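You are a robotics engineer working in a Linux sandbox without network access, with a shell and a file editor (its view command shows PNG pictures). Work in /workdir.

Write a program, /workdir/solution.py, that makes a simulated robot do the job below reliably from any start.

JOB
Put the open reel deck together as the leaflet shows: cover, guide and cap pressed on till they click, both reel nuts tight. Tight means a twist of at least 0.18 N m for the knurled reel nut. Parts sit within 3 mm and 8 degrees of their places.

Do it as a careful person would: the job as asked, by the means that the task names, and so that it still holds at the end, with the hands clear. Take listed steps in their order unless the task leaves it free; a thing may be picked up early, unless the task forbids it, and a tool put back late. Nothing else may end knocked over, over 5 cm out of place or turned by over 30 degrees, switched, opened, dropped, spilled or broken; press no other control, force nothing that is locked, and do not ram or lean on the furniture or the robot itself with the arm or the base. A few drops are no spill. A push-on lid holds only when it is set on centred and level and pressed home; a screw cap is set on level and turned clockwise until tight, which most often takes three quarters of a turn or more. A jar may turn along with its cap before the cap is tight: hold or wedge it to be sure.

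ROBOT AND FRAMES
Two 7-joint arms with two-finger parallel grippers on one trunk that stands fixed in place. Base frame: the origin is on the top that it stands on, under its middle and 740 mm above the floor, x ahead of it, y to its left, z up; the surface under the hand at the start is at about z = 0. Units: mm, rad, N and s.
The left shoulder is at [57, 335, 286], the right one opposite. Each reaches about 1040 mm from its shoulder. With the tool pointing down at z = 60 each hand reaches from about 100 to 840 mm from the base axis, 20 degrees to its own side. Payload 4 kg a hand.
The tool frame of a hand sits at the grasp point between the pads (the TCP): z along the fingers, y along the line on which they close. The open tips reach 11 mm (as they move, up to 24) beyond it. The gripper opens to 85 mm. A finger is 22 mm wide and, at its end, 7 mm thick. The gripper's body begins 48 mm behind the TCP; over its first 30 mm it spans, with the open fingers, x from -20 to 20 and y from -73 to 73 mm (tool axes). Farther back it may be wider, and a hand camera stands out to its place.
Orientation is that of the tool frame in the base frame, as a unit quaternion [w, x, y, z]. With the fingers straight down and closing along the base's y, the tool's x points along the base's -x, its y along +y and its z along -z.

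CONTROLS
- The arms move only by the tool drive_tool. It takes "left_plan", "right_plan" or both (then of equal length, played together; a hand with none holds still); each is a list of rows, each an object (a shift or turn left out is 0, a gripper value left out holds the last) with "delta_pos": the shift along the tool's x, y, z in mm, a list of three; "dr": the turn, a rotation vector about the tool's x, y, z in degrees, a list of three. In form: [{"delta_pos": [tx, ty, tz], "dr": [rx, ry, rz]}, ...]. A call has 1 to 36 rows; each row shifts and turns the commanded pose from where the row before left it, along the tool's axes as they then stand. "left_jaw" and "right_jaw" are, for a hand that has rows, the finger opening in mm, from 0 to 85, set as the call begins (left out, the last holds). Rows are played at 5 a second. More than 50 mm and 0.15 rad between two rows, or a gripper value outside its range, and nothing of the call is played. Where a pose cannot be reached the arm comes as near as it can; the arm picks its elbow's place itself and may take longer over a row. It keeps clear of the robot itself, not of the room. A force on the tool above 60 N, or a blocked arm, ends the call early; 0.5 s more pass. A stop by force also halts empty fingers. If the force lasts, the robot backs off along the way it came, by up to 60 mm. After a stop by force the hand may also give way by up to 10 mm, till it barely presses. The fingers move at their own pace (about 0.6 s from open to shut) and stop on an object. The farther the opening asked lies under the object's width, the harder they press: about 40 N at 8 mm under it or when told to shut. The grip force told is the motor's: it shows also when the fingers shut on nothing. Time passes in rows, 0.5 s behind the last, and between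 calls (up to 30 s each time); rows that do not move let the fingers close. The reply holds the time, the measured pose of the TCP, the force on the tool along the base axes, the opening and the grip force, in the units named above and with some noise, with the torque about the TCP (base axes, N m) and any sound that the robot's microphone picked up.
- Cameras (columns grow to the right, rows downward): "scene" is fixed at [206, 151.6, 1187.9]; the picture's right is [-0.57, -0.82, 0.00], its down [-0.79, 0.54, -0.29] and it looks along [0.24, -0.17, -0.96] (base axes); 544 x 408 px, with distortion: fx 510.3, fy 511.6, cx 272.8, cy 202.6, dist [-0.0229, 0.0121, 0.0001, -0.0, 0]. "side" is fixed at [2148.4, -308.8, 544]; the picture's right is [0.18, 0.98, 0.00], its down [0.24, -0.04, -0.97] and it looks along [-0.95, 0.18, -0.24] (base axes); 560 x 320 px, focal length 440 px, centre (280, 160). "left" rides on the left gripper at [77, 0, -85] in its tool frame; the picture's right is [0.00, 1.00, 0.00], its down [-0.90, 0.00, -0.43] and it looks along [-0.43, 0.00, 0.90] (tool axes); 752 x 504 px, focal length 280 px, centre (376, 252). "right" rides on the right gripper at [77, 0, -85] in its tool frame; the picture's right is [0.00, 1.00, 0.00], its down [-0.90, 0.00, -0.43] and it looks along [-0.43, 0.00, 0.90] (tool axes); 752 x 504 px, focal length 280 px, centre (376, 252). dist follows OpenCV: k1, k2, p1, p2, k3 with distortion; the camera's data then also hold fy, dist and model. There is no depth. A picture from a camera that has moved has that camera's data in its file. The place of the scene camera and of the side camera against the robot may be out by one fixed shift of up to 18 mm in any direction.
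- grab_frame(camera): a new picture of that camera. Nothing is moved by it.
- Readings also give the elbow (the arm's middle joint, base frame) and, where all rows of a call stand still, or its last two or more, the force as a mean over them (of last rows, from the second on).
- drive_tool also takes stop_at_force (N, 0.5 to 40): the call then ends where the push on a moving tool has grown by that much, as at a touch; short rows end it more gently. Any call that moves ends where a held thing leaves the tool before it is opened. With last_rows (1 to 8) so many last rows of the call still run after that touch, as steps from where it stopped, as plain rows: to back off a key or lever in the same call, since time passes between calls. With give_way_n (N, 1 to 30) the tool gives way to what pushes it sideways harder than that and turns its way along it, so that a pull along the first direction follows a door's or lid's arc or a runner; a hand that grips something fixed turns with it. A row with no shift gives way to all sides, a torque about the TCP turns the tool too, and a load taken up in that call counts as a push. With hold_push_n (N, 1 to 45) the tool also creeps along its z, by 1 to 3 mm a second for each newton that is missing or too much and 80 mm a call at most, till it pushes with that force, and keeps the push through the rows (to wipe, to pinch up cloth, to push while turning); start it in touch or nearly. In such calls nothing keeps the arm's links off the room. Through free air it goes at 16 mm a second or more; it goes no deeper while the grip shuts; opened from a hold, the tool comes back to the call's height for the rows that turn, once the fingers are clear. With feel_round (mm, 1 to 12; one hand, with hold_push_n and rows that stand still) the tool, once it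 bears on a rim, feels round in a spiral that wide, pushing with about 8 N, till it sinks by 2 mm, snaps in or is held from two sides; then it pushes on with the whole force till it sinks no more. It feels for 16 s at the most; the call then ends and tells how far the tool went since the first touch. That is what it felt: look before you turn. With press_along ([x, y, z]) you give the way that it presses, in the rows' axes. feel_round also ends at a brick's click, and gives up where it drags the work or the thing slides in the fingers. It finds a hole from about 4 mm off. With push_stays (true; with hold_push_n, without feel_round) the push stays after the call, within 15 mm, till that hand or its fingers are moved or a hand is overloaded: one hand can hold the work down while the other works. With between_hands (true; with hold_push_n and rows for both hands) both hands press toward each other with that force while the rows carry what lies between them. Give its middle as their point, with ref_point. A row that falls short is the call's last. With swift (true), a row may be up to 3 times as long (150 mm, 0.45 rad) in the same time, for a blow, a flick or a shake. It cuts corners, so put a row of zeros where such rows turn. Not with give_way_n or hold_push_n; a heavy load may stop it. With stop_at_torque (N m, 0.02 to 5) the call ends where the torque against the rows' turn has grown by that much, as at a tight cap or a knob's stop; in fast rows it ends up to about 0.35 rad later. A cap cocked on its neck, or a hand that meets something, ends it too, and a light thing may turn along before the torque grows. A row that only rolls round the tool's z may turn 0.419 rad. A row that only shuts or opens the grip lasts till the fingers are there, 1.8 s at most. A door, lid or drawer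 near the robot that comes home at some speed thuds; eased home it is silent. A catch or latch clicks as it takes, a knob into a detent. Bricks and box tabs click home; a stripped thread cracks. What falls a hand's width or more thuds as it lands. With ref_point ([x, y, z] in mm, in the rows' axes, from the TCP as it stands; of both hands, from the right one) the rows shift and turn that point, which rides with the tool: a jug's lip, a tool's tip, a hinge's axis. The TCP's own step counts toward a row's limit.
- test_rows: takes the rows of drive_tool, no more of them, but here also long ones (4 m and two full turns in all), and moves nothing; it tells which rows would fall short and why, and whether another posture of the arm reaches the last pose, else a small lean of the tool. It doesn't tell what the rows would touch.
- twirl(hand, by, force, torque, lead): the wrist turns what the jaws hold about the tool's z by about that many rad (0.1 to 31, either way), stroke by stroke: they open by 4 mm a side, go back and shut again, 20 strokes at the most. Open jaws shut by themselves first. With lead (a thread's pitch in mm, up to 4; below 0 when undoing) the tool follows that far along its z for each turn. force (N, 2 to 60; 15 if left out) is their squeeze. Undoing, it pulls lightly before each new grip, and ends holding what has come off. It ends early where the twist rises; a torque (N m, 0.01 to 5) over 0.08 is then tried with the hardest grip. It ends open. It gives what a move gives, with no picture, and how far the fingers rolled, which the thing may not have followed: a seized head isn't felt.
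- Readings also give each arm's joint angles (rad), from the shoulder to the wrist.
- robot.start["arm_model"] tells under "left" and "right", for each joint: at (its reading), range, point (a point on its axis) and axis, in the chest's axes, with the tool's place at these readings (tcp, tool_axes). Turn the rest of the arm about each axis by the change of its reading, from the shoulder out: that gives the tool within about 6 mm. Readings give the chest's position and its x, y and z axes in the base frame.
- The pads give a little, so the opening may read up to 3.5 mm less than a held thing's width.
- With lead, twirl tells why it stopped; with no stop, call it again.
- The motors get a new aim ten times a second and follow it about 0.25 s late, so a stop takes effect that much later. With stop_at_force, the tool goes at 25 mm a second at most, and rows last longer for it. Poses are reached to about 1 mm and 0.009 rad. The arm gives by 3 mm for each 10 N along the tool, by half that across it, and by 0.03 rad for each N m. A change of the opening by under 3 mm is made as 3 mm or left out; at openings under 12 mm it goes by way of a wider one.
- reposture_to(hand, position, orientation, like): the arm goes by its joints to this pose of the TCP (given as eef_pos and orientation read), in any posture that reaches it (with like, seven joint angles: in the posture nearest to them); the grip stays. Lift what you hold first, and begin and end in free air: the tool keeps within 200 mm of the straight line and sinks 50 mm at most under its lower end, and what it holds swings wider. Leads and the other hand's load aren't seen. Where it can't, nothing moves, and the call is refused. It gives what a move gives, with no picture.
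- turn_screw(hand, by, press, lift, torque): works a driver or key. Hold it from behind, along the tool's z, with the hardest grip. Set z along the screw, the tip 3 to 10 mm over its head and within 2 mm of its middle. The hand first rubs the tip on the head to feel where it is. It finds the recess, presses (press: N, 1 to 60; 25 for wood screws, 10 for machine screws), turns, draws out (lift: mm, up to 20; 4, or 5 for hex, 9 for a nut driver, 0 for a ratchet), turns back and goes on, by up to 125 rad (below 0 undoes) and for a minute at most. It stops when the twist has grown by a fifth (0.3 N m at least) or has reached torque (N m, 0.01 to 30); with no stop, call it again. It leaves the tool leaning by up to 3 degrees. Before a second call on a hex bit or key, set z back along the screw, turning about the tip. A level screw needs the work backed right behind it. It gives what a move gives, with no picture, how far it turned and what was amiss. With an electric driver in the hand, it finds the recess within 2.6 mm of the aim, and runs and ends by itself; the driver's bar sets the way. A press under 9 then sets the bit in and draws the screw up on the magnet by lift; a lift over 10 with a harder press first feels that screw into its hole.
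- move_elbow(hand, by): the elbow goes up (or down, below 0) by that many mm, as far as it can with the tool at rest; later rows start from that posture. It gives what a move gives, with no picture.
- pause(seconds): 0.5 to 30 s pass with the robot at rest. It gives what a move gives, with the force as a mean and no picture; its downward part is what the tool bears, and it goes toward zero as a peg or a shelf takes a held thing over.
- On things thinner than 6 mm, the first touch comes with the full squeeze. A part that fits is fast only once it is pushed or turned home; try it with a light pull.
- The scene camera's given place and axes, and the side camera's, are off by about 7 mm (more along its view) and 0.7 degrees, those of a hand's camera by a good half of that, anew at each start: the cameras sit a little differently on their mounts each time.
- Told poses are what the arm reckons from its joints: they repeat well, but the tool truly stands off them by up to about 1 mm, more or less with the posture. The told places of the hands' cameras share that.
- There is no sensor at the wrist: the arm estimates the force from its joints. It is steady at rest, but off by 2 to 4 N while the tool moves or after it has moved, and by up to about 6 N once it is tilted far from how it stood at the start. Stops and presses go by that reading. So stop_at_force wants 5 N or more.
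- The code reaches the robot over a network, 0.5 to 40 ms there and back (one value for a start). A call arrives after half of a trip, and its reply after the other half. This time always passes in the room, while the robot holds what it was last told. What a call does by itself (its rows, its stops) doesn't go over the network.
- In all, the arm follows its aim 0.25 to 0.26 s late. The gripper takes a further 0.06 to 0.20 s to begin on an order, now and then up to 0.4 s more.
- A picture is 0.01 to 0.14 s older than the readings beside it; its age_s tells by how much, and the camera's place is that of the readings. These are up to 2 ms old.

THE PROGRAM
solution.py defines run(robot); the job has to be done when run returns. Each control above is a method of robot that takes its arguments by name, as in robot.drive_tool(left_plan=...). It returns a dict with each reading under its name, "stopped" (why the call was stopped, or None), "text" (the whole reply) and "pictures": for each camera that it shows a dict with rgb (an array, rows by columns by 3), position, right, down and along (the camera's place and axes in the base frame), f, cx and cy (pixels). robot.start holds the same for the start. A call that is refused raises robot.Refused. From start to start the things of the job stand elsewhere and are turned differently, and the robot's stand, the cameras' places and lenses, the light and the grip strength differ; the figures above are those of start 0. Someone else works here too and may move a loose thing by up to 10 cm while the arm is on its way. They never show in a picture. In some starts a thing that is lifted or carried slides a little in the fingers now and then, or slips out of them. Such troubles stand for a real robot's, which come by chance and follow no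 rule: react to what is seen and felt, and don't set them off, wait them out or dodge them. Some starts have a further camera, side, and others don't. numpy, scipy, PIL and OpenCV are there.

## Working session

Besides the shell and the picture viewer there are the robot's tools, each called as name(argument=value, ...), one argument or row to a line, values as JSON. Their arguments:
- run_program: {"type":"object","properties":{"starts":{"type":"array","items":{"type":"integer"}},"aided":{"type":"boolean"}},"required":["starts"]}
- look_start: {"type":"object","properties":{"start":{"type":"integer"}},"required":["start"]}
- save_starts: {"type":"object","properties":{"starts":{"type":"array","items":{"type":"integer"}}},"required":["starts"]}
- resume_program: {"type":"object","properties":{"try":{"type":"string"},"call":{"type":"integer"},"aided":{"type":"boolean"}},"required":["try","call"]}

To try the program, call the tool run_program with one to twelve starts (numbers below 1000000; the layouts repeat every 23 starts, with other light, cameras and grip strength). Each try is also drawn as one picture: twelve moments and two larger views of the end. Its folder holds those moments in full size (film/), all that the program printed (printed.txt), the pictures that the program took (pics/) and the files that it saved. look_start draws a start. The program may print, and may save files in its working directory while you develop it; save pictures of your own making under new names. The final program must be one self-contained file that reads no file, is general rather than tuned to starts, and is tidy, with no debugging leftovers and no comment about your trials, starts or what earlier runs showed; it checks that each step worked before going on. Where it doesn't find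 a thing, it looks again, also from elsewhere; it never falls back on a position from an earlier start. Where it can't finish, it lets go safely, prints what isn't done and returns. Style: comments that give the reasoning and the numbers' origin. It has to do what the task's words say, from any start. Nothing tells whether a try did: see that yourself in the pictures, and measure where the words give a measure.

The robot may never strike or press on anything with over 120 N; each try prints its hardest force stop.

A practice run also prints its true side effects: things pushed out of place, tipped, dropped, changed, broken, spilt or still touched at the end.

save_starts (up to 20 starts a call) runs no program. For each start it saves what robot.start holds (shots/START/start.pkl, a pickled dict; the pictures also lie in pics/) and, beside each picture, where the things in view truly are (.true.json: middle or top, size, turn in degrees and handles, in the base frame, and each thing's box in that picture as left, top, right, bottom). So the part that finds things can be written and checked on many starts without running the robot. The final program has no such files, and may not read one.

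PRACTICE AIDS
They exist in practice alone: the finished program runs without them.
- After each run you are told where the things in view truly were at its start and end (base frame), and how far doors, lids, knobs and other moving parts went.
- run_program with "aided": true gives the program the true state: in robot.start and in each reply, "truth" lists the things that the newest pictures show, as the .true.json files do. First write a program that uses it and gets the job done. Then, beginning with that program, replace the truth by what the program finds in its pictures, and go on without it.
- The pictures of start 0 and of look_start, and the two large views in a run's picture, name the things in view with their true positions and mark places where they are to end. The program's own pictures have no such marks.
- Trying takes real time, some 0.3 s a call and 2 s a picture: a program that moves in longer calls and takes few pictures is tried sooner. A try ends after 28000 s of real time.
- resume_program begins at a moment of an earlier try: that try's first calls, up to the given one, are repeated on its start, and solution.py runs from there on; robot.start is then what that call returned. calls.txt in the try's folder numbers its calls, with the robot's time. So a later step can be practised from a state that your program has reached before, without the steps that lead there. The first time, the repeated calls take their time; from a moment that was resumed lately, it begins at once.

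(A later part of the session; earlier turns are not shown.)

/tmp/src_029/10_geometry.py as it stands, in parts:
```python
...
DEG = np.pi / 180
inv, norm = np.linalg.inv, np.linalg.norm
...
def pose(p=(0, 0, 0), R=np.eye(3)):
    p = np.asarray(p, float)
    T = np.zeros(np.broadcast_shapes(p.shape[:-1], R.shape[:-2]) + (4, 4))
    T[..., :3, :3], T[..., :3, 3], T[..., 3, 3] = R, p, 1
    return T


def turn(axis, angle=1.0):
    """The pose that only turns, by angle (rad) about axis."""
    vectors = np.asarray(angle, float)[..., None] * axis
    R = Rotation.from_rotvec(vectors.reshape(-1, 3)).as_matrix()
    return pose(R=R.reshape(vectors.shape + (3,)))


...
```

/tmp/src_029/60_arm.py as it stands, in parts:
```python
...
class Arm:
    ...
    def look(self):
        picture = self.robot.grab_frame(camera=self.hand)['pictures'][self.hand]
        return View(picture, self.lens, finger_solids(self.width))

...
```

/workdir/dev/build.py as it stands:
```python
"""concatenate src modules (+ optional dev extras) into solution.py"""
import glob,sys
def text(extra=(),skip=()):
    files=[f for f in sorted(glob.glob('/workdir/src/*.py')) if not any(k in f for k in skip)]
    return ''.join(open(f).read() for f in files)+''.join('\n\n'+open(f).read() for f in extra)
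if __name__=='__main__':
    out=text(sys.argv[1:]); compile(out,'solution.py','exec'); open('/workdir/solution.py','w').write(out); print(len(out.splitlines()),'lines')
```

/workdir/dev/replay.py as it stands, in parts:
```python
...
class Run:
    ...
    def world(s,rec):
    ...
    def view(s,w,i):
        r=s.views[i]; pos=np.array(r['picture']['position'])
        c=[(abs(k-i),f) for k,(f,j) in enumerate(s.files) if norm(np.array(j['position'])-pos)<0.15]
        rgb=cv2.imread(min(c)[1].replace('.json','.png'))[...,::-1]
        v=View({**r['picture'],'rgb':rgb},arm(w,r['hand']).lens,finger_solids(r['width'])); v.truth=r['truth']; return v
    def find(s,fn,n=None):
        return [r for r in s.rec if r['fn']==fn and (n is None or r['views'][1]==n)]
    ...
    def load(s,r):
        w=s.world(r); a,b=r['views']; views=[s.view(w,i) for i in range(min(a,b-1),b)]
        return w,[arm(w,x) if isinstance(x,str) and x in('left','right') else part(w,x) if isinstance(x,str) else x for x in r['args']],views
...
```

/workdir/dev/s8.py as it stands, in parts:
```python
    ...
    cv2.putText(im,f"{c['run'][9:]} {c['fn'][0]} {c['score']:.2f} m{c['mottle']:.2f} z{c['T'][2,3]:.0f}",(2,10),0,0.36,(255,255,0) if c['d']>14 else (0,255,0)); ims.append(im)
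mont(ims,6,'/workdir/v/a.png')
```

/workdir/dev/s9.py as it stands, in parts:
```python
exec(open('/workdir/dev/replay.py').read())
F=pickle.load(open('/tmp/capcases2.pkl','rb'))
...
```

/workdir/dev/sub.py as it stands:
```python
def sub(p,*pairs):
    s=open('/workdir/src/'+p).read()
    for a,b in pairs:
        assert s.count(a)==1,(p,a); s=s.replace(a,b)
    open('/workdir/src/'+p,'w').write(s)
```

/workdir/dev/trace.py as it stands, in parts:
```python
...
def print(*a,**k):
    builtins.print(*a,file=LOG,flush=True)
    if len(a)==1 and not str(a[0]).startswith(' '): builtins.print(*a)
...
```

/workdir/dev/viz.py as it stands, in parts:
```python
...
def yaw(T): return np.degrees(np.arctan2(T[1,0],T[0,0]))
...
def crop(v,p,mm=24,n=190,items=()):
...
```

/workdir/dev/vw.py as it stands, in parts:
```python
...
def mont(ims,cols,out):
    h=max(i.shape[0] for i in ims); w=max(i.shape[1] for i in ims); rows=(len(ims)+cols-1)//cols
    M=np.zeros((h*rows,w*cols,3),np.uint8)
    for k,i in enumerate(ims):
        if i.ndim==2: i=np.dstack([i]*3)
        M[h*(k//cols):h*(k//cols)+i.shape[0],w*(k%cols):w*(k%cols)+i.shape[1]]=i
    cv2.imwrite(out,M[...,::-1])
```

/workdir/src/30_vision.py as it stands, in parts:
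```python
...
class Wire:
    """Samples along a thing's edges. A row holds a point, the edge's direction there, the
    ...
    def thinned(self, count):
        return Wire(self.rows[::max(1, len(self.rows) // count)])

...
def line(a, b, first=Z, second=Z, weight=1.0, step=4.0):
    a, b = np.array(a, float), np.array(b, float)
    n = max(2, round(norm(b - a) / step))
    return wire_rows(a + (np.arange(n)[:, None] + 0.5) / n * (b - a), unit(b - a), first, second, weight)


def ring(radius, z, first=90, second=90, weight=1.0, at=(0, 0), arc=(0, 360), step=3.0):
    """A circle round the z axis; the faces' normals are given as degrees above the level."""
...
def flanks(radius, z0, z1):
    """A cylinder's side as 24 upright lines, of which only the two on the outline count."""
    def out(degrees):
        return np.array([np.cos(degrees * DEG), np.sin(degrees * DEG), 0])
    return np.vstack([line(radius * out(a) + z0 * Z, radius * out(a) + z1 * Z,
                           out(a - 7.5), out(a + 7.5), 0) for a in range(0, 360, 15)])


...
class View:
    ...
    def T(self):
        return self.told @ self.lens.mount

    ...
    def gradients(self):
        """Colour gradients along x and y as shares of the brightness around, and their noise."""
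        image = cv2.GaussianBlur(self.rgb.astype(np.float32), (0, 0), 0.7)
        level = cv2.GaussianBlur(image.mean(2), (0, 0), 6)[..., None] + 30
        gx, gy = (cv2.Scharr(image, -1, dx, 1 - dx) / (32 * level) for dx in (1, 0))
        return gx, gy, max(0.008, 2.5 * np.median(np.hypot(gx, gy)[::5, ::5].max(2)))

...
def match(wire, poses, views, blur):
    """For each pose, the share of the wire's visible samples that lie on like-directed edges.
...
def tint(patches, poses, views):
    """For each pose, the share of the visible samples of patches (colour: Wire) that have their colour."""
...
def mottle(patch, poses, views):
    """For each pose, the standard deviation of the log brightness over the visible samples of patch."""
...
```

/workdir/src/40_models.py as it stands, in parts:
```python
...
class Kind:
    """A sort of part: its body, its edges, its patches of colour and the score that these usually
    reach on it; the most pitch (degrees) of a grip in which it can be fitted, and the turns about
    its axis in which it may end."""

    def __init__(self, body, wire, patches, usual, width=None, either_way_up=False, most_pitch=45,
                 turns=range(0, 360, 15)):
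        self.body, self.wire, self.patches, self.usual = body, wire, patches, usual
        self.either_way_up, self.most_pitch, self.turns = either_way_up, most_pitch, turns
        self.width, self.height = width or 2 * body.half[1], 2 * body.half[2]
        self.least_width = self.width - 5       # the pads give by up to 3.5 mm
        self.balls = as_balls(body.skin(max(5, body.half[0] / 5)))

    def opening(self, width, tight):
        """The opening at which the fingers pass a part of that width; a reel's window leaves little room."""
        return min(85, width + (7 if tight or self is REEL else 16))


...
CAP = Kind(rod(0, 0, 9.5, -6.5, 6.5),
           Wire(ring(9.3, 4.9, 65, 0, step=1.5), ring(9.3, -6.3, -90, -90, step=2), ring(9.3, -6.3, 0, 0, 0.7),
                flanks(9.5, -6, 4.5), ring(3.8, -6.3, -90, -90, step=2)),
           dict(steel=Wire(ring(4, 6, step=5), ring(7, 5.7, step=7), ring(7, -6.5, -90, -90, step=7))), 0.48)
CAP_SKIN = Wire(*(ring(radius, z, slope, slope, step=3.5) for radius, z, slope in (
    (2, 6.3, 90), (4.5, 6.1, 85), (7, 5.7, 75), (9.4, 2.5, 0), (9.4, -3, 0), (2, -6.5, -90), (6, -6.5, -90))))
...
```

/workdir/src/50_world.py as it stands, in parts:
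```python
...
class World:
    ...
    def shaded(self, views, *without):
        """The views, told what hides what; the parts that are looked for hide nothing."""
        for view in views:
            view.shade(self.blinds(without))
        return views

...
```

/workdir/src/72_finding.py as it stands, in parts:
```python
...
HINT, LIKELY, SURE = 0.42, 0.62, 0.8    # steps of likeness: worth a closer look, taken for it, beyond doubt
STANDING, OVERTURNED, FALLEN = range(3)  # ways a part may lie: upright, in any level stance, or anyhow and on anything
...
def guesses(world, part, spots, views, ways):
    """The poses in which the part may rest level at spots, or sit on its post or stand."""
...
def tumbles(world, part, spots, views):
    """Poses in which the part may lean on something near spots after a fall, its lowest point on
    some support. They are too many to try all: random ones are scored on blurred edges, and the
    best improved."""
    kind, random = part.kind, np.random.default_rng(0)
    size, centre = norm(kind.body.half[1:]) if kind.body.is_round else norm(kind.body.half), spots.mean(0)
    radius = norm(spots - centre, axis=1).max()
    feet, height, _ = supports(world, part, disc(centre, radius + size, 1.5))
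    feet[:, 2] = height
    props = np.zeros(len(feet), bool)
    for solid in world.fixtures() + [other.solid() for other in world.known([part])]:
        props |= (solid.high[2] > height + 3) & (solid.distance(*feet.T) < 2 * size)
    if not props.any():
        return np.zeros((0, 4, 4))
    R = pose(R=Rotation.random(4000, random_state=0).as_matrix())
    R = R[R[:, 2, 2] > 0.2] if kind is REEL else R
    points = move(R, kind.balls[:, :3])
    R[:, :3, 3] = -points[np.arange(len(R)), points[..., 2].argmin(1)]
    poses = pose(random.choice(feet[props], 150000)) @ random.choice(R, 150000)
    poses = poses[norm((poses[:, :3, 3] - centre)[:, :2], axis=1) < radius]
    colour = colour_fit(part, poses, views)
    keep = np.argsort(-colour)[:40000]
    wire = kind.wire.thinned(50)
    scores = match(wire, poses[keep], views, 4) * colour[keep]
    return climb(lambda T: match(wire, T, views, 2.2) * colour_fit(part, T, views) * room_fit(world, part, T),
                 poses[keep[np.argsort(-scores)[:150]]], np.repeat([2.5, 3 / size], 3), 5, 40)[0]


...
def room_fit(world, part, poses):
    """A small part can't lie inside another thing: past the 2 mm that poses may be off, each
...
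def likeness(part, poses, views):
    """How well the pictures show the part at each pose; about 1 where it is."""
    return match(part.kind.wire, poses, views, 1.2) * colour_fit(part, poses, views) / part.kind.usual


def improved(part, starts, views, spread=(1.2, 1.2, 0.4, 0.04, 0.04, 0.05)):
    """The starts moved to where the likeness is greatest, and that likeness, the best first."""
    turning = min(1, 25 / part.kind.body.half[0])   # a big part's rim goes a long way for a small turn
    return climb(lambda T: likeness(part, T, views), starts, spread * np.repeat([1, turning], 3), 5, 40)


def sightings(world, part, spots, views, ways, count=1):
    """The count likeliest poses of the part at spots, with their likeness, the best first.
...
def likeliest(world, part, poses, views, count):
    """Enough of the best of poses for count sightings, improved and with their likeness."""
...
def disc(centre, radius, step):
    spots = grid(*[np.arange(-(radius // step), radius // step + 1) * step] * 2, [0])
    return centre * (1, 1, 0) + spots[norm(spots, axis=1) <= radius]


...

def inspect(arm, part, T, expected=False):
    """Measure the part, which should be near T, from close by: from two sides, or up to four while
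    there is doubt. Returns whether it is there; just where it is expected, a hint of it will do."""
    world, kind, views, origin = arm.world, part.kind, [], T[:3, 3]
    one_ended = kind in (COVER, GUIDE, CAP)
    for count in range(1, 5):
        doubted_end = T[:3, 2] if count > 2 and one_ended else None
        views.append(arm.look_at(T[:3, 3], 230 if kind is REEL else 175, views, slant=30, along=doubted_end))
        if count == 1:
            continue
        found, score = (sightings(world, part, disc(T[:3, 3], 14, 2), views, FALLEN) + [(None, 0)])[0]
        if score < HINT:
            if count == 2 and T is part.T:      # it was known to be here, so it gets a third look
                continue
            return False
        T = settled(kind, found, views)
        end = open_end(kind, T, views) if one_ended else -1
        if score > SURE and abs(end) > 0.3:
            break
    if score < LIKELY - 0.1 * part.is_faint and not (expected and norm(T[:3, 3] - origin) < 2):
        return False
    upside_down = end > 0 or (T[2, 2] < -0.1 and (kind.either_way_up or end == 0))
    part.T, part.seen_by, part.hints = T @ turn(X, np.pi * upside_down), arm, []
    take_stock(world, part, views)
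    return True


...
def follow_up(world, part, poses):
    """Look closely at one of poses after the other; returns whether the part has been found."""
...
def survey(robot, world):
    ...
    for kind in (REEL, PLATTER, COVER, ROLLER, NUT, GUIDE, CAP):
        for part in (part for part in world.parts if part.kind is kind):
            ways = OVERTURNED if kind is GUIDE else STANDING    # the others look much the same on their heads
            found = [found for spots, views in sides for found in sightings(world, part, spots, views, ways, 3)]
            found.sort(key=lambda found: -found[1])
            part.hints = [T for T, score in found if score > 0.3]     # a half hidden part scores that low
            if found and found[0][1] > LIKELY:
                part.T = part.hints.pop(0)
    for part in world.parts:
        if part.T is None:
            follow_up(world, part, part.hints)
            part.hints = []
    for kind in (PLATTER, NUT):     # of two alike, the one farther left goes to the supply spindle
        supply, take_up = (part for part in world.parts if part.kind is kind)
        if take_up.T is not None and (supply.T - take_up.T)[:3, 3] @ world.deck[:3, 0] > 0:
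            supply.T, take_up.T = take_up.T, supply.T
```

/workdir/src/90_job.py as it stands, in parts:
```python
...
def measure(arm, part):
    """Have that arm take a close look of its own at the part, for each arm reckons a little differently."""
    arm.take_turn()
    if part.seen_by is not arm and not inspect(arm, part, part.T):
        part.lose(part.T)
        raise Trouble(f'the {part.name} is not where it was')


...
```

```bash
cd /workdir; cat > /tmp/e.py <<'EOF'
exec(open('dev/sub.py').read())
sub('72_finding.py',
('''    for part in world.parts:
        if part.T is None:
            follow_up(world, part, part.hints)
            part.hints = []
''',''),
('''            supply.T, take_up.T = take_up.T, supply.T
''','''            supply.T, take_up.T = take_up.T, supply.T
    for part in world.parts:
        if part.T is None:
            follow_up(world, part, part.hints)
            part.hints = []
'''))
EOF
python3 /tmp/e.py; sed -n '/^def survey(/,$p' src/72_finding.py | tail -22; python3 dev/build.py; python3 dev/lint.py; python3 dev/build.py dev/trace.py; for s in 83 63 101 87 200 202 203 206; do echo "== $s"; sed -n '/survey missing/,$p' runs/031_start$s/log.txt | grep -E "False|search|STOP|moved|heard|trying|upright|lying|inverted|NOT" | cut -c1-170; done
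```

```text
        survey_deck(arm, world)
        side = np.sign(arm.chain.shoulder[1] * world.deck[1, 0])
        views = survey_side(arm, world, side)
        world.boards.append(find_board(world, side, views))
        sides.append((move(world.deck, grid(side * np.arange(170, 545, 4), np.arange(-245, 230, 4), [-PLATE])), views))
    # The plainest come first: their places are then ruled out for the others.
    for kind in (REEL, PLATTER, COVER, ROLLER, NUT, GUIDE, CAP):
        for part in (part for part in world.parts if part.kind is kind):
            ways = OVERTURNED if kind is GUIDE else STANDING    # the others look much the same on their heads
            found = [found for spots, views in sides for found in sightings(world, part, spots, views, ways, 3)]
            found.sort(key=lambda found: -found[1])
            part.hints = [T for T, score in found if score > 0.3]     # a half hidden part scores that low
            if found and found[0][1] > LIKELY:
                part.T = part.hints.pop(0)
    for kind in (PLATTER, NUT):     # of two alike, the one farther left goes to the supply spindle
        supply, take_up = (part for part in world.parts if part.kind is kind)
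        if take_up.T is not None and (supply.T - take_up.T)[:3, 3] @ world.deck[:3, 0] > 0:
            supply.T, take_up.T = take_up.T, supply.T
    for part in world.parts:
        if part.T is None:
            follow_up(world, part, part.hints)
            part.hints = []
2123 lines
unused def run
undefined set()
2206 lines
== 83
  last look False [0. 0. 0.] true-est [-38.5  30.8  -0.2] tilt 0 t302 #36
  inspect r tape guide False [0.02] n3 true-est [-38.5  30.8  -0.2] tilt 0 t322 #39
the tape guide has been moved; trying again
  search tape guide [ 238.5 -253.8] [0.87, 0.23, 0.21, 0.18] true-est [ 1.9 -0.2  0.1] tilt 0 #41 cpu 1
silver reel: right upright pitch 0 w 10/17 cost 10
silver reel: left upright pitch 0 w 10/17 cost 10
silver reel: right upright pitch 0 w 10/17 cost 10
  lower upright [-0.7 -0.2  1.5] 
roller cap: left lying pitch 135 w 19/35 cost 31
roller cap: left inverted pitch 165 w 19/35 cost 40
  lower inverted [-0.6  0.2 -0.8] 
roller cap: left lying pitch 135 w 19/35 cost 31
roller cap: right lying pitch 135 w 19/35 cost 32
roller cap: left lying pitch 135 w 19/35 cost 31
  lower lying [-0.4  0.5  0.2] 
  inspect l roller cap False [0.52] n4 true-est [-1.  -0.6 -6.6] tilt 85 t620 #70
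  search roller cap [ 422.  -104.4] [0.81, 0.8, 0.76, 0.54, 0.43] true-est [-61.8   9.3  -0. ] tilt 85 #72 cpu 3
  inspect r roller cap False [0.37] n4 true-est [-61.8   9.3  -0. ] tilt 85 t669 #76
roller cap: right upright pitch 60 w 19/35 cost 19
roller cap: left upright pitch 45 w 19/35 cost 19
roller cap: right upright pitch 60 w 19/35 cost 19
  lower upright [ 0.1 -0.2 -0.1] 
take-up nut: right upright pitch 60 w 25/41 cost 21
== 63
head cover: left upright pitch 45 w 71/85 cost 14
head cover: right upright pitch 60 w 35/51 cost 15
head cover: left upright pitch 60 w 71/85 cost 14
  lower upright [-0.4 -0.4  2.9] 
== 101
head cover: left upright pitch 30 w 35/51 cost 10
head cover: right upright pitch 30 w 71/85 cost 12
head cover: left upright pitch 30 w 35/51 cost 10
  lower upright [-0.1 -0.4  0.8] 
supply nut: right upright pitch 30 w 25/41 cost 13
supply nut: left upright pitch 30 w 25/41 cost 12
supply nut: right upright pitch 30 w 25/41 cost 13
  lower upright [0.6 0.7 0.9] 
== 87
  lower upright [ 0.  -0.7  3. ] 
tape guide: right lying pitch 90 w 24/40 cost 25
tape guide: left lying pitch 90 w 24/40 cost 25
tape guide: right lying pitch 90 w 24/40 cost 25
   STOP stopped in row 5 (right hand): the held thing left the tool; the commanded pose is now the measured one [-0.3 -0.6  0.9] t386 #41
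the tape guide left the fingers; trying again
  search tape guide [495.9  23.8] [1.29, 0.18] true-est [ 1.   0.6 -0.9] tilt 0 #43 cpu 1
supply nut: right upright pitch 30 w 25/41 cost 13
== 200
head cover: right upright pitch 45 w 71/85 cost 12
   STOP stopped in row 31 (left hand): the held thing left the tool; the commanded pose is now the measured one [-0.7  1.5  1. ] t213 #23
the head cover left the fingers; trying again
  search head cover [441.1  68.4] [0.93, 0.17] true-est [-0.1  0.6  0. ] tilt 0 #25 cpu 5
silver reel: right upright pitch 0 w 10/17 cost 10
silver reel: left upright pitch 0 w 10/17 cost 10
silver reel: right upright pitch 0 w 10/17 cost 10
  lower upright [-0.2 -0.5  0.2] 
supply nut: right upright pitch 15 w 25/41 cost 12
== 202
  inspect l pinch roller False [0.02] n3 true-est [-84.1  16.8  -1.1] tilt 0 t258 #29
the pinch roller is not where it was; trying again
  search pinch roller [810.1 169.2] [1.03, 0.22, 0.21, 0.19, 0.19] true-est [0.4 0.7 0.1] tilt 0 #31 cpu 1
tape guide: right lying pitch 90 w 24/40 cost 25
tape guide: left lying pitch 90 w 24/40 cost 25
tape guide: right lying pitch 90 w 24/40 cost 25
  lower lying [-0.5  0.1  1. ] 
tape guide: right upright pitch 60 w 24/40 cost 15
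tape guide: left upright pitch 60 w 24/40 cost 15
tape guide: right upright pitch 60 w 24/40 cost 15
   STOP stopped in row 16 (right hand): the held thing left the tool; the commanded pose is now the measured one [-0.6 -2.1  2.1] t419 #45
the tape guide left the fingers; trying again
  search tape guide [411.3 -41.1] [0.69, 0.18] true-est [ 1.3 -0.5  0. ] tilt 90 #47 cpu 3
tape guide: left upright pitch 60 w 24/31 cost 22
tape guide: right upright pitch 60 w 24/31 cost 22
tape guide: left upright pitch 60 w 24/31 cost 22
  lower upright [ 0.3 -0.2  0.2] 
supply nut: right upright pitch 30 w 25/41 cost 14
== 203
head cover: left upright pitch 45 w 71/85 cost 17
head cover: left upright pitch 45 w 71/85 cost 12
  lower upright [-0.2 -0.2  0.3] 
  last look False [0. 0. 0.] true-est [ 77.9 -32.9   0.2] tilt 0 t1010 #85
  inspect l take-up nut False [0.03] n3 true-est [ 77.9 -32.9   0.2] tilt 0 t1028 #88
the take-up nut has been moved; trying again
  search take-up nut [689.1 140.9] [1.0, 0.31, 0.26, 0.24, 0.19] true-est [-0.8  0.5  0.3] tilt 0 #90 cpu 3
take-up nut: left upright pitch 15 w 25/41 cost 12
take-up nut: right upright pitch 30 w 25/41 cost 15
take-up nut: left upright pitch 15 w 25/41 cost 12
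  lower upright [ 0.  -0.2  0.6] 
== 206
head cover: left upright pitch 30 w 71/85 cost 11
head cover: right upright pitch 30 w 71/85 cost 11
head cover: left upright pitch 30 w 71/85 cost 11
  lower upright [ 0.7 -0.5  0.7] 
tape guide: right lying pitch 90 w 24/40 cost 25
tape guide: left lying pitch 90 w 24/40 cost 25
tape guide: right lying pitch 90 w 24/40 cost 25
  lower lying [ 0.2  1.5 -0.5] 
tape guide: right upright pitch 60 w 24/40 cost 15
tape guide: left upright pitch 60 w 24/40 cost 15
tape guide: right upright pitch 60 w 24/40 cost 15
  lower upright [-1.   0.2  2.4] 
roller cap: right upright pitch 45 w 19/35 cost 14
```

```bash
cd /workdir; sed -n '/survey missing/,$p' runs/031_start83/log.txt | grep "inspect . roller cap" | cut -c1-150; cat > /tmp/e.py <<'EOF'
exec(open('/workdir/dev/replay.py').read())
R=Run('031_start83'); ims=[]
for r in R.find('inspect'):
    if r['args'][1]!='roller cap' or not 66<r['views'][1]<90: continue
    w,args,views=R.load(r); cap=args[1]
    tr=[t for t in views[-1].truth if t['name']=='roller cap'][0]
    if norm(np.array(tr['centre'])-args[2][:3,3])>14: continue
    (T,s),=sightings(w,cap,disc(args[2][:3,3],14,2),views,FALLEN)
    print(r['views'],round(s,2),T[:3,3],tr['centre'],T[:3,2],[ (round(match(CAP.wire,T[None],[v],1.2)[0]/.48,2),round(mottle(CAP_SKIN,T[None],[v])[0],2),round(v.gradients()[2],3)) for v in views],tint(CAP.patches,T[None],views),room_fit(w,cap,T[None]))
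    for v in views:
        ims.append(crop(v,T[:3,3],16,150)); 
        im=crop(v,T[:3,3],16,150,[(CAP.wire,T,(0,255,0))]); ims.append(im)
mont(ims[:32],8,'/workdir/v/a.png')
EOF
python3 /tmp/e.py
```

```text
  inspect r roller cap True [1.1] n2 shift 1.1 tilt 180 hole -0.7 true-est [ 1.5  0.  -0.4] tilt 180 t481 #58
  inspect l roller cap True [1.13] n2 shift 1.3 tilt 180 hole 0.6 true-est [ 1.8 -0.3  0.8] tilt 180 t505 #60
  inspect l roller cap True [1.18] n2 shift 1.5 tilt 180 hole 0.7 true-est [ 0.3  0.1 -0.1] tilt 180 t553 #64
  inspect l roller cap False [0.52] n4 true-est [-1.  -0.6 -6.6] tilt 85 t620 #70
  inspect r roller cap False [0.37] n4 true-est [-61.8   9.3  -0. ] tilt 85 t669 #76
  inspect r roller cap True [0.72] n4 shift 4.0 tilt 90 hole -2.3 true-est [ 0.7 -0.3 -1. ] tilt 85 t700 #80
  inspect r roller cap True [0.98] n2 shift 4.8 tilt 0 hole -1.4 true-est [1.  0.2 0.5] tilt 0 t757 #84
  inspect r roller cap True [1.0] n2 shift 0.4 tilt 0 hole -1.3 true-est [ 1.2 -0.1  0.4] tilt 0 t799 #88
(66, 70) 0.51 [ 419.71 -105.55   77.05] [421.0, -105.0, 77.0] [ 0.47 -0.14  0.87] [(np.float64(0.45), np.float64(0.2), np.float32(0.033)), (np.float64(0.59), np.float64(0.23), np.float32(0.036)), (np.float64(0.5), np.float64(0.27), np.float32(0.037)), (np.float64(0.36), np.float64(0.21), np.float32(0.031))] [0.98] [1.]
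(76, 80) 0.71 [ 420.14 -104.69   77.92] [421.0, -105.0, 77.0] [0.68 0.73 0.06] [(np.float64(0.68), np.float64(0.17), np.float32(0.028)), (np.float64(0.37), np.float64(0.17), np.float32(0.025)), (np.float64(0.69), np.float64(0.38), np.float32(0.025)), (np.float64(0.6), np.float64(0.12), np.float32(0.027))] [0.99] [1.]
(82, 84) 0.98 [605.71  60.93  74.02] [607.0, 61.0, 75.0] [-0.  0.  1.] [(np.float64(0.84), np.float64(0.28), np.float32(0.025)), (np.float64(0.96), np.float64(0.31), np.float32(0.027))] [0.96] [1.]
(86, 88) 1.0 [577.7   26.23  90.15] [579.0, 26.0, 91.0] [0.   0.05 1.  ] [(np.float64(0.83), np.float64(0.38), np.float32(0.025)), (np.float64(1.07), np.float64(0.41), np.float32(0.026))] [0.91] [1.]
```

View /workdir/v/a.png

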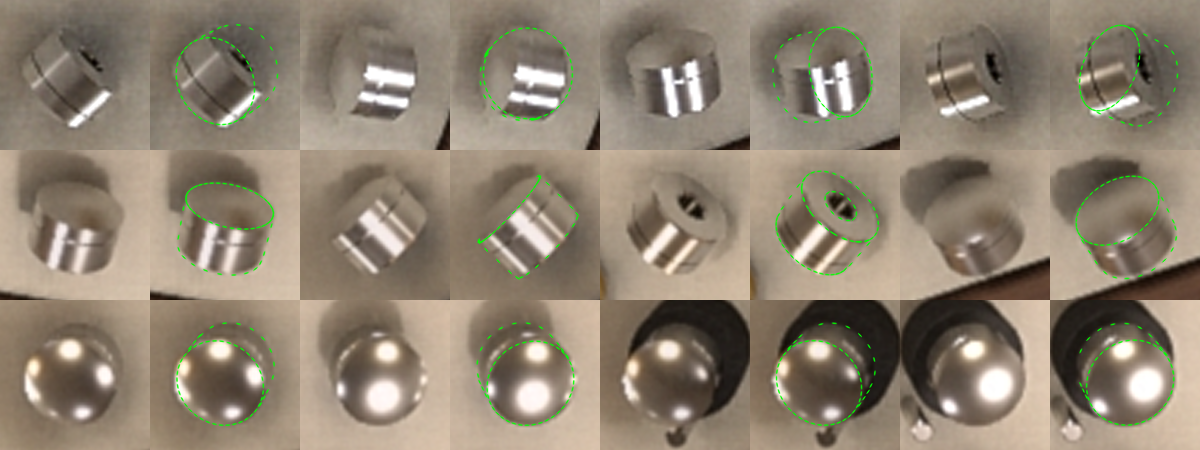

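```bash
cd /workdir; cat > dev/s10.py <<'EOF'
exec(open('/workdir/dev/replay.py').read())
import multiprocessing
F=pickle.load(open('/tmp/capcases2.pkl','rb'))
for c in F: c['d']=norm(np.array(c['truth']['centre'])-c['T'][:3,3]) if c['truth'] else 999
base=[ring(9.3, 4.9, 65, 0, step=1.5), ring(9.3, -6.3, -90, -90, step=2), ring(9.3, -6.3, 0, 0, 0.7),flanks(9.5, -6, 4.5), ring(3.8, -6.3, -90, -90, step=2)]
def stripes(w,n=24):
    return np.vstack([line(9.5*o-5*Z,9.5*o+4*Z,o,o,w) for o in turn(Z,(np.arange(n)+.5)*2*np.pi/n)[:,:3,0]])
G=lambda w:ring(9.4,1.1,0,0,w)
V=dict(none=Wire(*base),s3=Wire(*base,stripes(.3)),s6=Wire(*base,stripes(.6)),s3g=Wire(*base,stripes(.3),G(.7)),s6g=Wire(*base,stripes(.6),G(1)),s1g=Wire(*base,stripes(1),G(1)))
sel=[c for c in F if c['d']<7 and 40<c['truth']['tilt']<140]
R=Run('031_start83')
for i,r in enumerate(R.rec):
    if r['fn']=='inspect' and r['views'] in((66,70),(76,80)):
        for n in (2,4): sel.append(dict(run='031_start83',rec=i,fn='inspect',idx=list(range(r['views'][0],r['views'][0]+n)),T=pose((420,-105,77)),d=0,truth=dict(tilt=85,centre=[421,-105,77])))
sel+=[c for c in F if c['d']<7 and c['truth']['tilt']>140][:3]+sorted([c for c in F if c['d']<7 and c['truth']['tilt']<20],key=lambda c:c['score'])[:6]+sorted([c for c in F if c['d']>14],key=lambda c:-c['score'])[:6]
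print(list(V))
def work(c):
    R=Run(c['run']); w=R.world(R.rec[c['rec']]); cap=part(w,'roller cap'); views=[R.view(w,i) for i in c['idx']]
    row=''
    for k,W in V.items():
        CAP.wire=W
        (T,s),=sightings(w,cap,disc(c['T'][:3,3],10,2),views,FALLEN)
        row+=f" | {s:.2f} {np.degrees(np.arccos(T[2,2])):3.0f} {yaw(T@turn(Y,-np.pi/2)) if abs(T[2,2])<.7 else 0:4.0f}"
    return f"{c['run'][9:]:3} {c['fn'][0]}{len(views)} {'T' if c['d']<7 else 'F'} {c['truth'] and c['truth']['tilt']:3}"+row
with multiprocessing.Pool(2) as p:
    for l in p.imap(work,sel): print(l)
EOF
time OMP_NUM_THREADS=1 python3 dev/s10.py
```

```text
['none', 's3', 's6', 's3g', 's6g', 's1g']
33  i4 T  85 | 0.75  86  -44 | 0.78  88  -44 | 0.78  88  -44 | 0.68  86  -44 | 0.66  86  -44 | 0.67  86  -44
33  i2 T  88 | 0.91  84   -9 | 0.89  87  -15 | 0.87  87  -15 | 0.81  87  -15 | 0.77  87  -15 | 0.76  86  -14
37  i4 T  85 | 0.80  89 -166 | 0.79  89 -165 | 0.78  89 -165 | 0.69  89 -165 | 0.67  89 -165 | 0.66  89 -165
37  i4 T  85 | 0.78  88  -13 | 0.81  87  -14 | 0.82  87  -14 | 0.67  90  -15 | 0.65  90  -15 | 0.71  88  -14
37  i4 T  85 | 0.80  86  -13 | 0.83  86  -13 | 0.80  88  -12 | 0.69  88  -12 | 0.68  88  -14 | 0.70  88  -13
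83  s2 T  88 | 0.55  90 -167 | 0.51  82  -72 | 0.58  91 -169 | 0.48  92 -170 | 0.47  92 -170 | 0.42  88 -172
83  s2 T  88 | 0.61   7    0 | 0.55   7    0 | 0.50   6    0 | 0.53   7    0 | 0.49   7    0 | 0.46   7    0
83  i2 T  85 | 0.62  33    0 | 0.55  29    0 | 0.52  89   47 | 0.51  30    0 | 0.49  29    0 | 0.48  30    0
83  i4 T  85 | 0.50  32    0 | 0.57  87   46 | 0.55  89   46 | 0.49  86   48 | 0.44  33    0 | 0.44  87   46
83  i2 T  85 | 0.60  36    0 | 0.61  87   50 | 0.69  87   48 | 0.56   4    0 | 0.53   3    0 | 0.51  23    0
83  i4 T  85 | 0.72  87   46 | 0.74  87   45 | 0.76  87   45 | 0.60  92 -133 | 0.59  93 -133 | 0.60  95 -133
33  s2 T 180 | 1.34   3    0 | 1.19   7    0 | 1.09 172    0 | 1.16 173    0 | 1.07 173    0 | 0.98 172    0
33  i2 T 180 | 1.23 179    0 | 1.14 179    0 | 1.07 178    0 | 1.09 179    0 | 1.01 179    0 | 0.95 179    0
33  i2 T 180 | 1.14   1    0 | 1.03 179    0 | 0.95 179    0 | 0.99 179    0 | 0.91 179    0 | 0.83 179    0
79  s2 T   0 | 0.63   7    0 | 0.59   9    0 | 0.55   9    0 | 0.60  10    0 | 0.57  10    0 | 0.54  10    0
63  i4 T   0 | 0.68   4    0 | 0.62   3    0 | 0.58   3    0 | 0.62   6    0 | 0.60   2    0 | 0.55   4    0
61  i4 T   0 | 0.70   2    0 | 0.61   2    0 | 0.55   2    0 | 0.61   2    0 | 0.55   2    0 | 0.46   3    0
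40  i2 T   0 | 0.77   7    0 | 0.71   5    0 | 0.66   5    0 | 0.69   5    0 | 0.63   7    0 | 0.58   7    0
81  s2 T   0 | 0.77   3    0 | 0.69   3    0 | 0.65  20    0 | 0.72  23    0 | 0.69  23    0 | 0.65  22    0
79  i4 T   0 | 0.77   2    0 | 0.70   2    0 | 0.64   2    0 | 0.69   2    0 | 0.64   2    0 | 0.59   4    0
83  s2 F  88 | 0.81   6    0 | 0.75   6    0 | 0.71   5    0 | 0.74   6    0 | 0.71   5    0 | 0.67   5    0
101 s2 F   0 | 0.71 179    0 | 0.63 173    0 | 0.58 172    0 | 0.67 179    0 | 0.64 179    0 | 0.58 177    0
87  s2 F   0 | 0.70 176    0 | 0.58 173    0 | 0.51  13    0 | 0.60 175    0 | 0.74 145    0 | 0.57  36    0
83  s2 F  88 | 0.82  85 -132 | 0.78  82 -132 | 0.76  85 -135 | 0.68  86 -134 | 0.69  85 -134 | 0.68  17    0
81  s2 F   0 | 0.57 171    0 | 0.60 165    0 | 0.57 165    0 | 0.63  16    0 | 0.61 164    0 | 0.59  15    0
76  s2 F  19 | 0.67   2    0 | 0.59 137    0 | 0.55 135    0 | 0.58   3    0 | 0.52   3    0 | 0.49 135    0
real	1m56.513s
user	3m46.439s
sys	0m3.284s
```

```bash
cd /workdir; grep -n "kind.wire\|CAP.wire" src/*.py; cat > /tmp/e.py <<'EOF'
exec(open('dev/sub.py').read())
sub('40_models.py',
('''    """A sort of part: its body, its edges, its patches of colour and the score that these usually
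    reach on it; the most pitch (degrees) of a grip in which it can be fitted, and the turns about
    its axis in which it may end."""
''','''    """A sort of part: its body, its edges, its patches of colour and the score that these usually
    reach on it; the most pitch (degrees) of a grip in which it can be fitted, and the turns about
    its axis in which it may end. Streaks help to know it, but have no fixed place to measure by."""
'''),
("""                 turns=range(0, 360, 15)):
""","""                 turns=range(0, 360, 15), streaks=()):
"""),
("""        self.either_way_up, self.most_pitch, self.turns = either_way_up, most_pitch, turns
""","""        self.either_way_up, self.most_pitch, self.turns = either_way_up, most_pitch, turns
        self.look = Wire(wire.rows, *streaks)
"""),
("""ring(7, -6.5, -90, -90, step=7))), 0.48)
""","""ring(7, -6.5, -90, -90, step=7))), 0.42,
           streaks=[line(9.5 * out - 5 * Z, 9.5 * out + 4 * Z, out, out, 0.6)     # the lights' mirror images
                    for out in turn(Z, np.arange(0, 360, 15) * DEG)[:, :3, 0]])
"""))
s=open('src/72_finding.py').read()
s=s.replace("wire = kind.wire.thinned(50)","wire = kind.look.thinned(50)").replace("match(part.kind.wire","match(part.kind.look")
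open('src/72_finding.py','w').write(s)
sub('72_finding.py',
('''def inspect(arm, part, T, expected=False):
    """Measure the part, which should be near T, from close by: from two sides, or up to four while
    there is doubt. Returns whether it is there; just where it is expected, a hint of it will do."""''',
'''def inspect(arm, part, T, expected=False):
    """Measure the part, which should be near T, from close by: from two sides, or up to four while
    there is doubt. Returns whether it is there; just where it is expected, a hint of it will do."""'''),
("(expected and norm(T[:3, 3] - origin) < 2)","(expected and norm(T[:2, 3] - origin) < 2.5)"),
("arm.world, part.kind, [], T[:3, 3]","arm.world, part.kind, [], T[:2, 3]"))
sub('90_job.py',("not inspect(arm, part, part.T):","not inspect(arm, part, part.T, expected=part.seen_by is not None):"))
EOF
python3 /tmp/e.py; python3 dev/build.py; python3 dev/lint.py;  OMP_NUM_THREADS=1 python3 dev/s7.py; python3 dev/s8.py
```

```text
src/72_finding.py:101:    wire = kind.wire.thinned(50)
src/72_finding.py:129:    return match(part.kind.wire, poses, views, 1.2) * colour_fit(part, poses, views) / part.kind.usual
src/72_finding.py:161:    scores = match(part.kind.wire.thinned(70), poses[keep], views, 2.2) * colour[keep]
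src/72_finding.py:186:    T, _ = refine(kind.wire, T, views, (1.5, 1.5, 0.7, 0.05, 0.05, 0.05), (2.5, 1.5))
src/72_finding.py:189:    return refine(kind.wire, T, views, (1, 1, 0.5, 0, 0, 0.02), (1.5,))[0]
src/80_handling.py:21:    part.T, _ = refine(part.kind.wire, part.T, views, (0.7, 0.7, 0.2, 0, 0, 0.02), (4, 2.5, 1.5))
src/80_handling.py:83:    scores = match(part.kind.wire, poses, views, 1.5) / part.kind.usual
src/80_handling.py:86:        T, _ = refine(part.kind.wire, poses[best], views, (0.6, 0.6, 0.6, 0.01, 0.01, 0.02), (3, 1.5))
2126 lines
unused def run
undefined set()
354
inspect true 147
[[0.6  0.77 0.85 0.96 1.02 1.13 1.23]
 [0.18 0.28 0.31 0.34 0.39 0.42 0.49]
 [1.   1.   1.   1.   1.   1.   1.  ]
 [0.64 0.87 0.95 0.97 0.98 0.98 0.99]
 [0.33 0.39 0.43 0.48 0.53 0.59 0.64]
 [0.59 0.6  0.62 0.64 0.68 2.61 4.26]]
inspect false 27
[[0.06 0.13 0.24 0.29 0.38 0.41 0.42]
 [0.11 0.16 0.18 0.2  0.26 0.41 0.44]
 [0.64 0.72 1.   1.   1.   1.   1.  ]
 [0.5  0.64 0.84 0.91 0.96 0.99 0.99]
 [0.04 0.08 0.13 0.18 0.2  0.24 0.26]
 [0.56 0.61 1.02 2.92 3.81 4.86 5.17]]
sightings true 18
[[0.6  0.62 0.81 0.89 0.96 1.21 1.24]
 [0.19 0.21 0.26 0.28 0.34 0.38 0.43]
 [0.96 0.98 1.   1.   1.   1.   1.  ]
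 [0.87 0.87 0.95 0.97 0.98 0.98 0.98]
 [0.31 0.31 0.41 0.45 0.49 0.61 0.67]
 [2.23 2.3  2.5  2.69 2.78 5.8  5.9 ]]
sightings false 158
[[0.08 0.14 0.33 0.41 0.5  0.66 0.86]
 [0.12 0.15 0.18 0.21 0.29 0.44 0.53]
 [0.53 0.64 1.   1.   1.   1.   1.  ]
 [0.34 0.57 0.86 0.92 0.96 0.98 0.98]
 [0.04 0.07 0.17 0.21 0.26 0.35 0.52]
 [2.12 2.23 2.58 3.53 5.26 5.78 5.9 ]]
tilt errors [('76', 's', 7, 19, np.float64(0.79)), ('101', 'i', 27, 0, np.float64(0.72)), ('83', 's', 11, 88, np.float64(0.62))]
```

```bash
cd /workdir; cat > /tmp/e.py <<'EOF'
exec(open('/workdir/dev/replay.py').read())
F=pickle.load(open('/tmp/capcases2.pkl','rb'))
for c in F: c['d']=norm(np.array(c['truth']['centre'])-c['T'][:3,3]) if c['truth'] else 999
ims=[]
for c in sorted([c for c in F if c['d']<7 and c['fn']=='inspect' and c['truth']['tilt']<20],key=lambda c:c['score'])[:5]:
    R=Run(c['run']); w=R.world(R.rec[c['rec']]); cap=part(w,'roller cap'); views=w.shaded([R.view(w,i) for i in c['idx']],cap)
    lv=max(likeliest(w,cap,guesses(w,cap,disc(c['T'][:3,3],14,2),views,FALLEN),views,1),key=lambda f:f[1])
    print(c['run'],R.rec[c['rec']]['views'],round(c['score'],2),c['T'][:3,3],c['T'][:3,2],c['truth']['centre'],'level',round(lv[1],2),lv[0][:3,3],lv[0][:3,2],tint(CAP.patches,lv[0][None],views),[round(v.gradients()[2],3) for v in views])
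    for v in (views*2)[:4]:
        ims.append(crop(v,c['T'][:3,3],16,150)); ims.append(crop(v,c['T'][:3,3],16,150,[(CAP.wire,c['T'],(0,255,0)),(CAP.wire,lv[0],(255,0,0))]))
mont(ims,8,'/workdir/v/a.png')
EOF
python3 /tmp/e.py
```

```text
026_start61 (51, 55) 0.6 [486.98 195.41   6.47] [ 0.04 -0.05  1.  ] [487.0, 195.0, 7.0] level 0.6 [487.07 195.12   6.35] [0.01 0.04 1.  ] [0.97] [np.float32(0.03), np.float32(0.028), np.float32(0.029), np.float32(0.028)]
028_start63 (47, 51) 0.67 [159.29 -92.25  14.94] [-0.03  0.05  1.  ] [160.0, -92.0, 16.0] level 0.67 [158.99 -92.02  15.14] [0.03 0.04 1.  ] [0.99] [np.float32(0.042), np.float32(0.039), np.float32(0.039), np.float32(0.041)]
029_start103 (44, 46) 0.69 [575.55   1.42  89.82] [0.04 0.04 1.  ] [577.0, 1.0, 91.0] level 0.69 [575.55   1.42  89.82] [0.04 0.04 1.  ] [0.87] [np.float32(0.022), np.float32(0.019)]
029_start101 (46, 48) 0.72 [573.91  30.62  92.63] [0.45 0.08 0.89] [572.0, 32.0, 91.0] level 0.67 [573.18  31.63  90.66] [-0.06 -0.02 -1.  ] [0.94] [np.float32(0.027), np.float32(0.029)]
028_start79 (70, 74) 0.73 [224.72 -69.32  14.6 ] [-0.03 -0.08  1.  ] [224.0, -69.0, 16.0] level 0.74 [224.78 -69.52  14.83] [-0.02 -0.02  1.  ] [0.99] [np.float32(0.025), np.float32(0.023), np.float32(0.026), np.float32(0.023)]
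```

View /workdir/v/a.png

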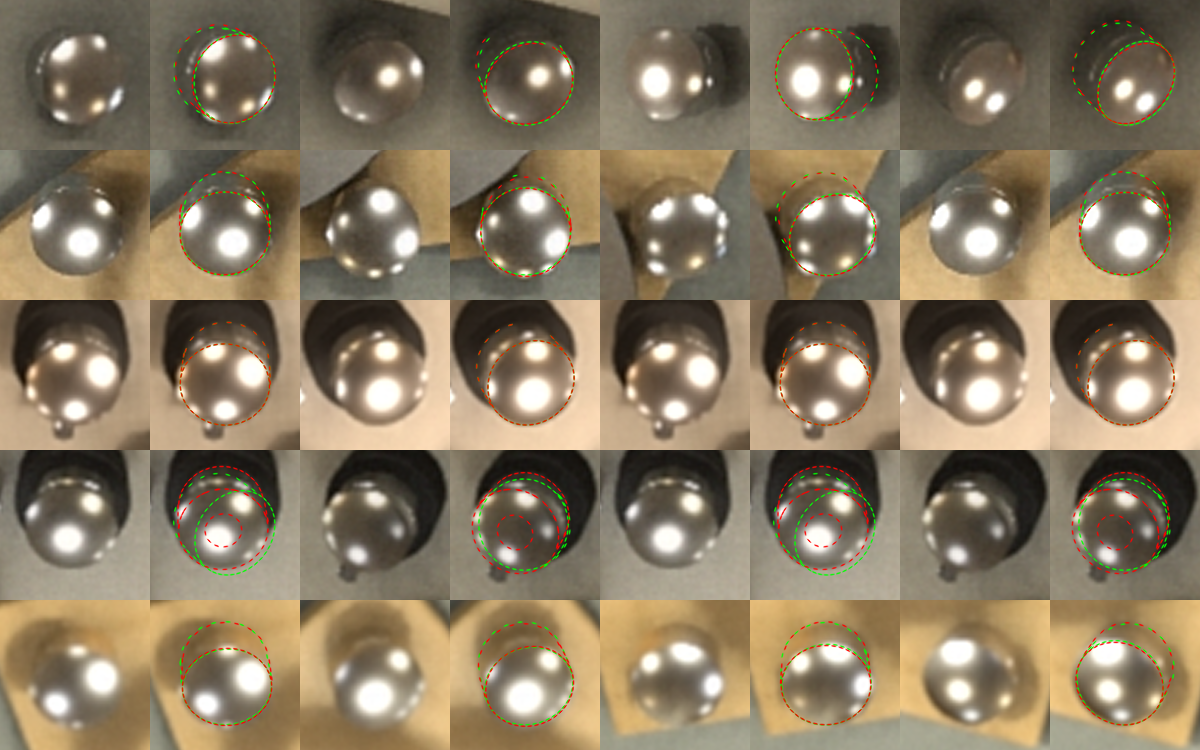

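```bash
cd /workdir; cat > /tmp/e.py <<'EOF'
exec(open('dev/sub.py').read())
sub('40_models.py',("step=7))), 0.42,","step=7))), 0.4,"))
sub('72_finding.py',
("Returns whether it is there; just where it is expected, a hint of it will do.","Returns whether it is there. If it is expected just at T, that pose is preferred\n    to any that is not clearly likelier, and a hint of it will do."),
("arm.world, part.kind, [], T[:2, 3]","arm.world, part.kind, [], T"),
("(expected and norm(T[:2, 3] - origin) < 2.5)","(expected and norm((T - origin)[:2, 3]) < 2.5)"),
("""        if score < HINT:
            if count == 2""","""        if expected:
            (as_left,), (its_score,) = improved(part, [origin], views)
            if its_score > 0.85 * score:
                found, score = as_left, max(score, its_score)
        if score < HINT:
            if count == 2"""))
EOF
python3 /tmp/e.py; python3 dev/build.py; python3 dev/lint.py; sed -n '/^def inspect/,/^def take_stock/p' src/72_finding.py; python3 dev/build.py dev/trace.py
```

```text
2131 lines
unused def run
undefined set()
def inspect(arm, part, T, expected=False):
    """Measure the part, which should be near T, from close by: from two sides, or up to four while
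    there is doubt. Returns whether it is there. If it is expected just at T, that pose is preferred
    to any that is not clearly likelier, and a hint of it will do."""
    world, kind, views, origin = arm.world, part.kind, [], T
    one_ended = kind in (COVER, GUIDE, CAP)
    for count in range(1, 5):
        doubted_end = T[:3, 2] if count > 2 and one_ended else None
        views.append(arm.look_at(T[:3, 3], 230 if kind is REEL else 175, views, slant=30, along=doubted_end))
        if count == 1:
            continue
        found, score = (sightings(world, part, disc(T[:3, 3], 14, 2), views, FALLEN) + [(None, 0)])[0]
        if expected:
            (as_left,), (its_score,) = improved(part, [origin], views)
            if its_score > 0.85 * score:
                found, score = as_left, max(score, its_score)
        if score < HINT:
            if count == 2 and T is part.T:      # it was known to be here, so it gets a third look
                continue
            return False
        T = settled(kind, found, views)
        end = open_end(kind, T, views) if one_ended else -1
        if score > SURE and abs(end) > 0.3:
            break
    if score < LIKELY - 0.1 * part.is_faint and not (expected and norm((T - origin)[:2, 3]) < 2.5):
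        return False
    upside_down = end > 0 or (T[2, 2] < -0.1 and (kind.either_way_up or end == 0))
    part.T, part.seen_by, part.hints = T @ turn(X, np.pi * upside_down), arm, []
    take_stock(world, part, views)
    return True


def take_stock(world, centre, views):
2214 lines
```

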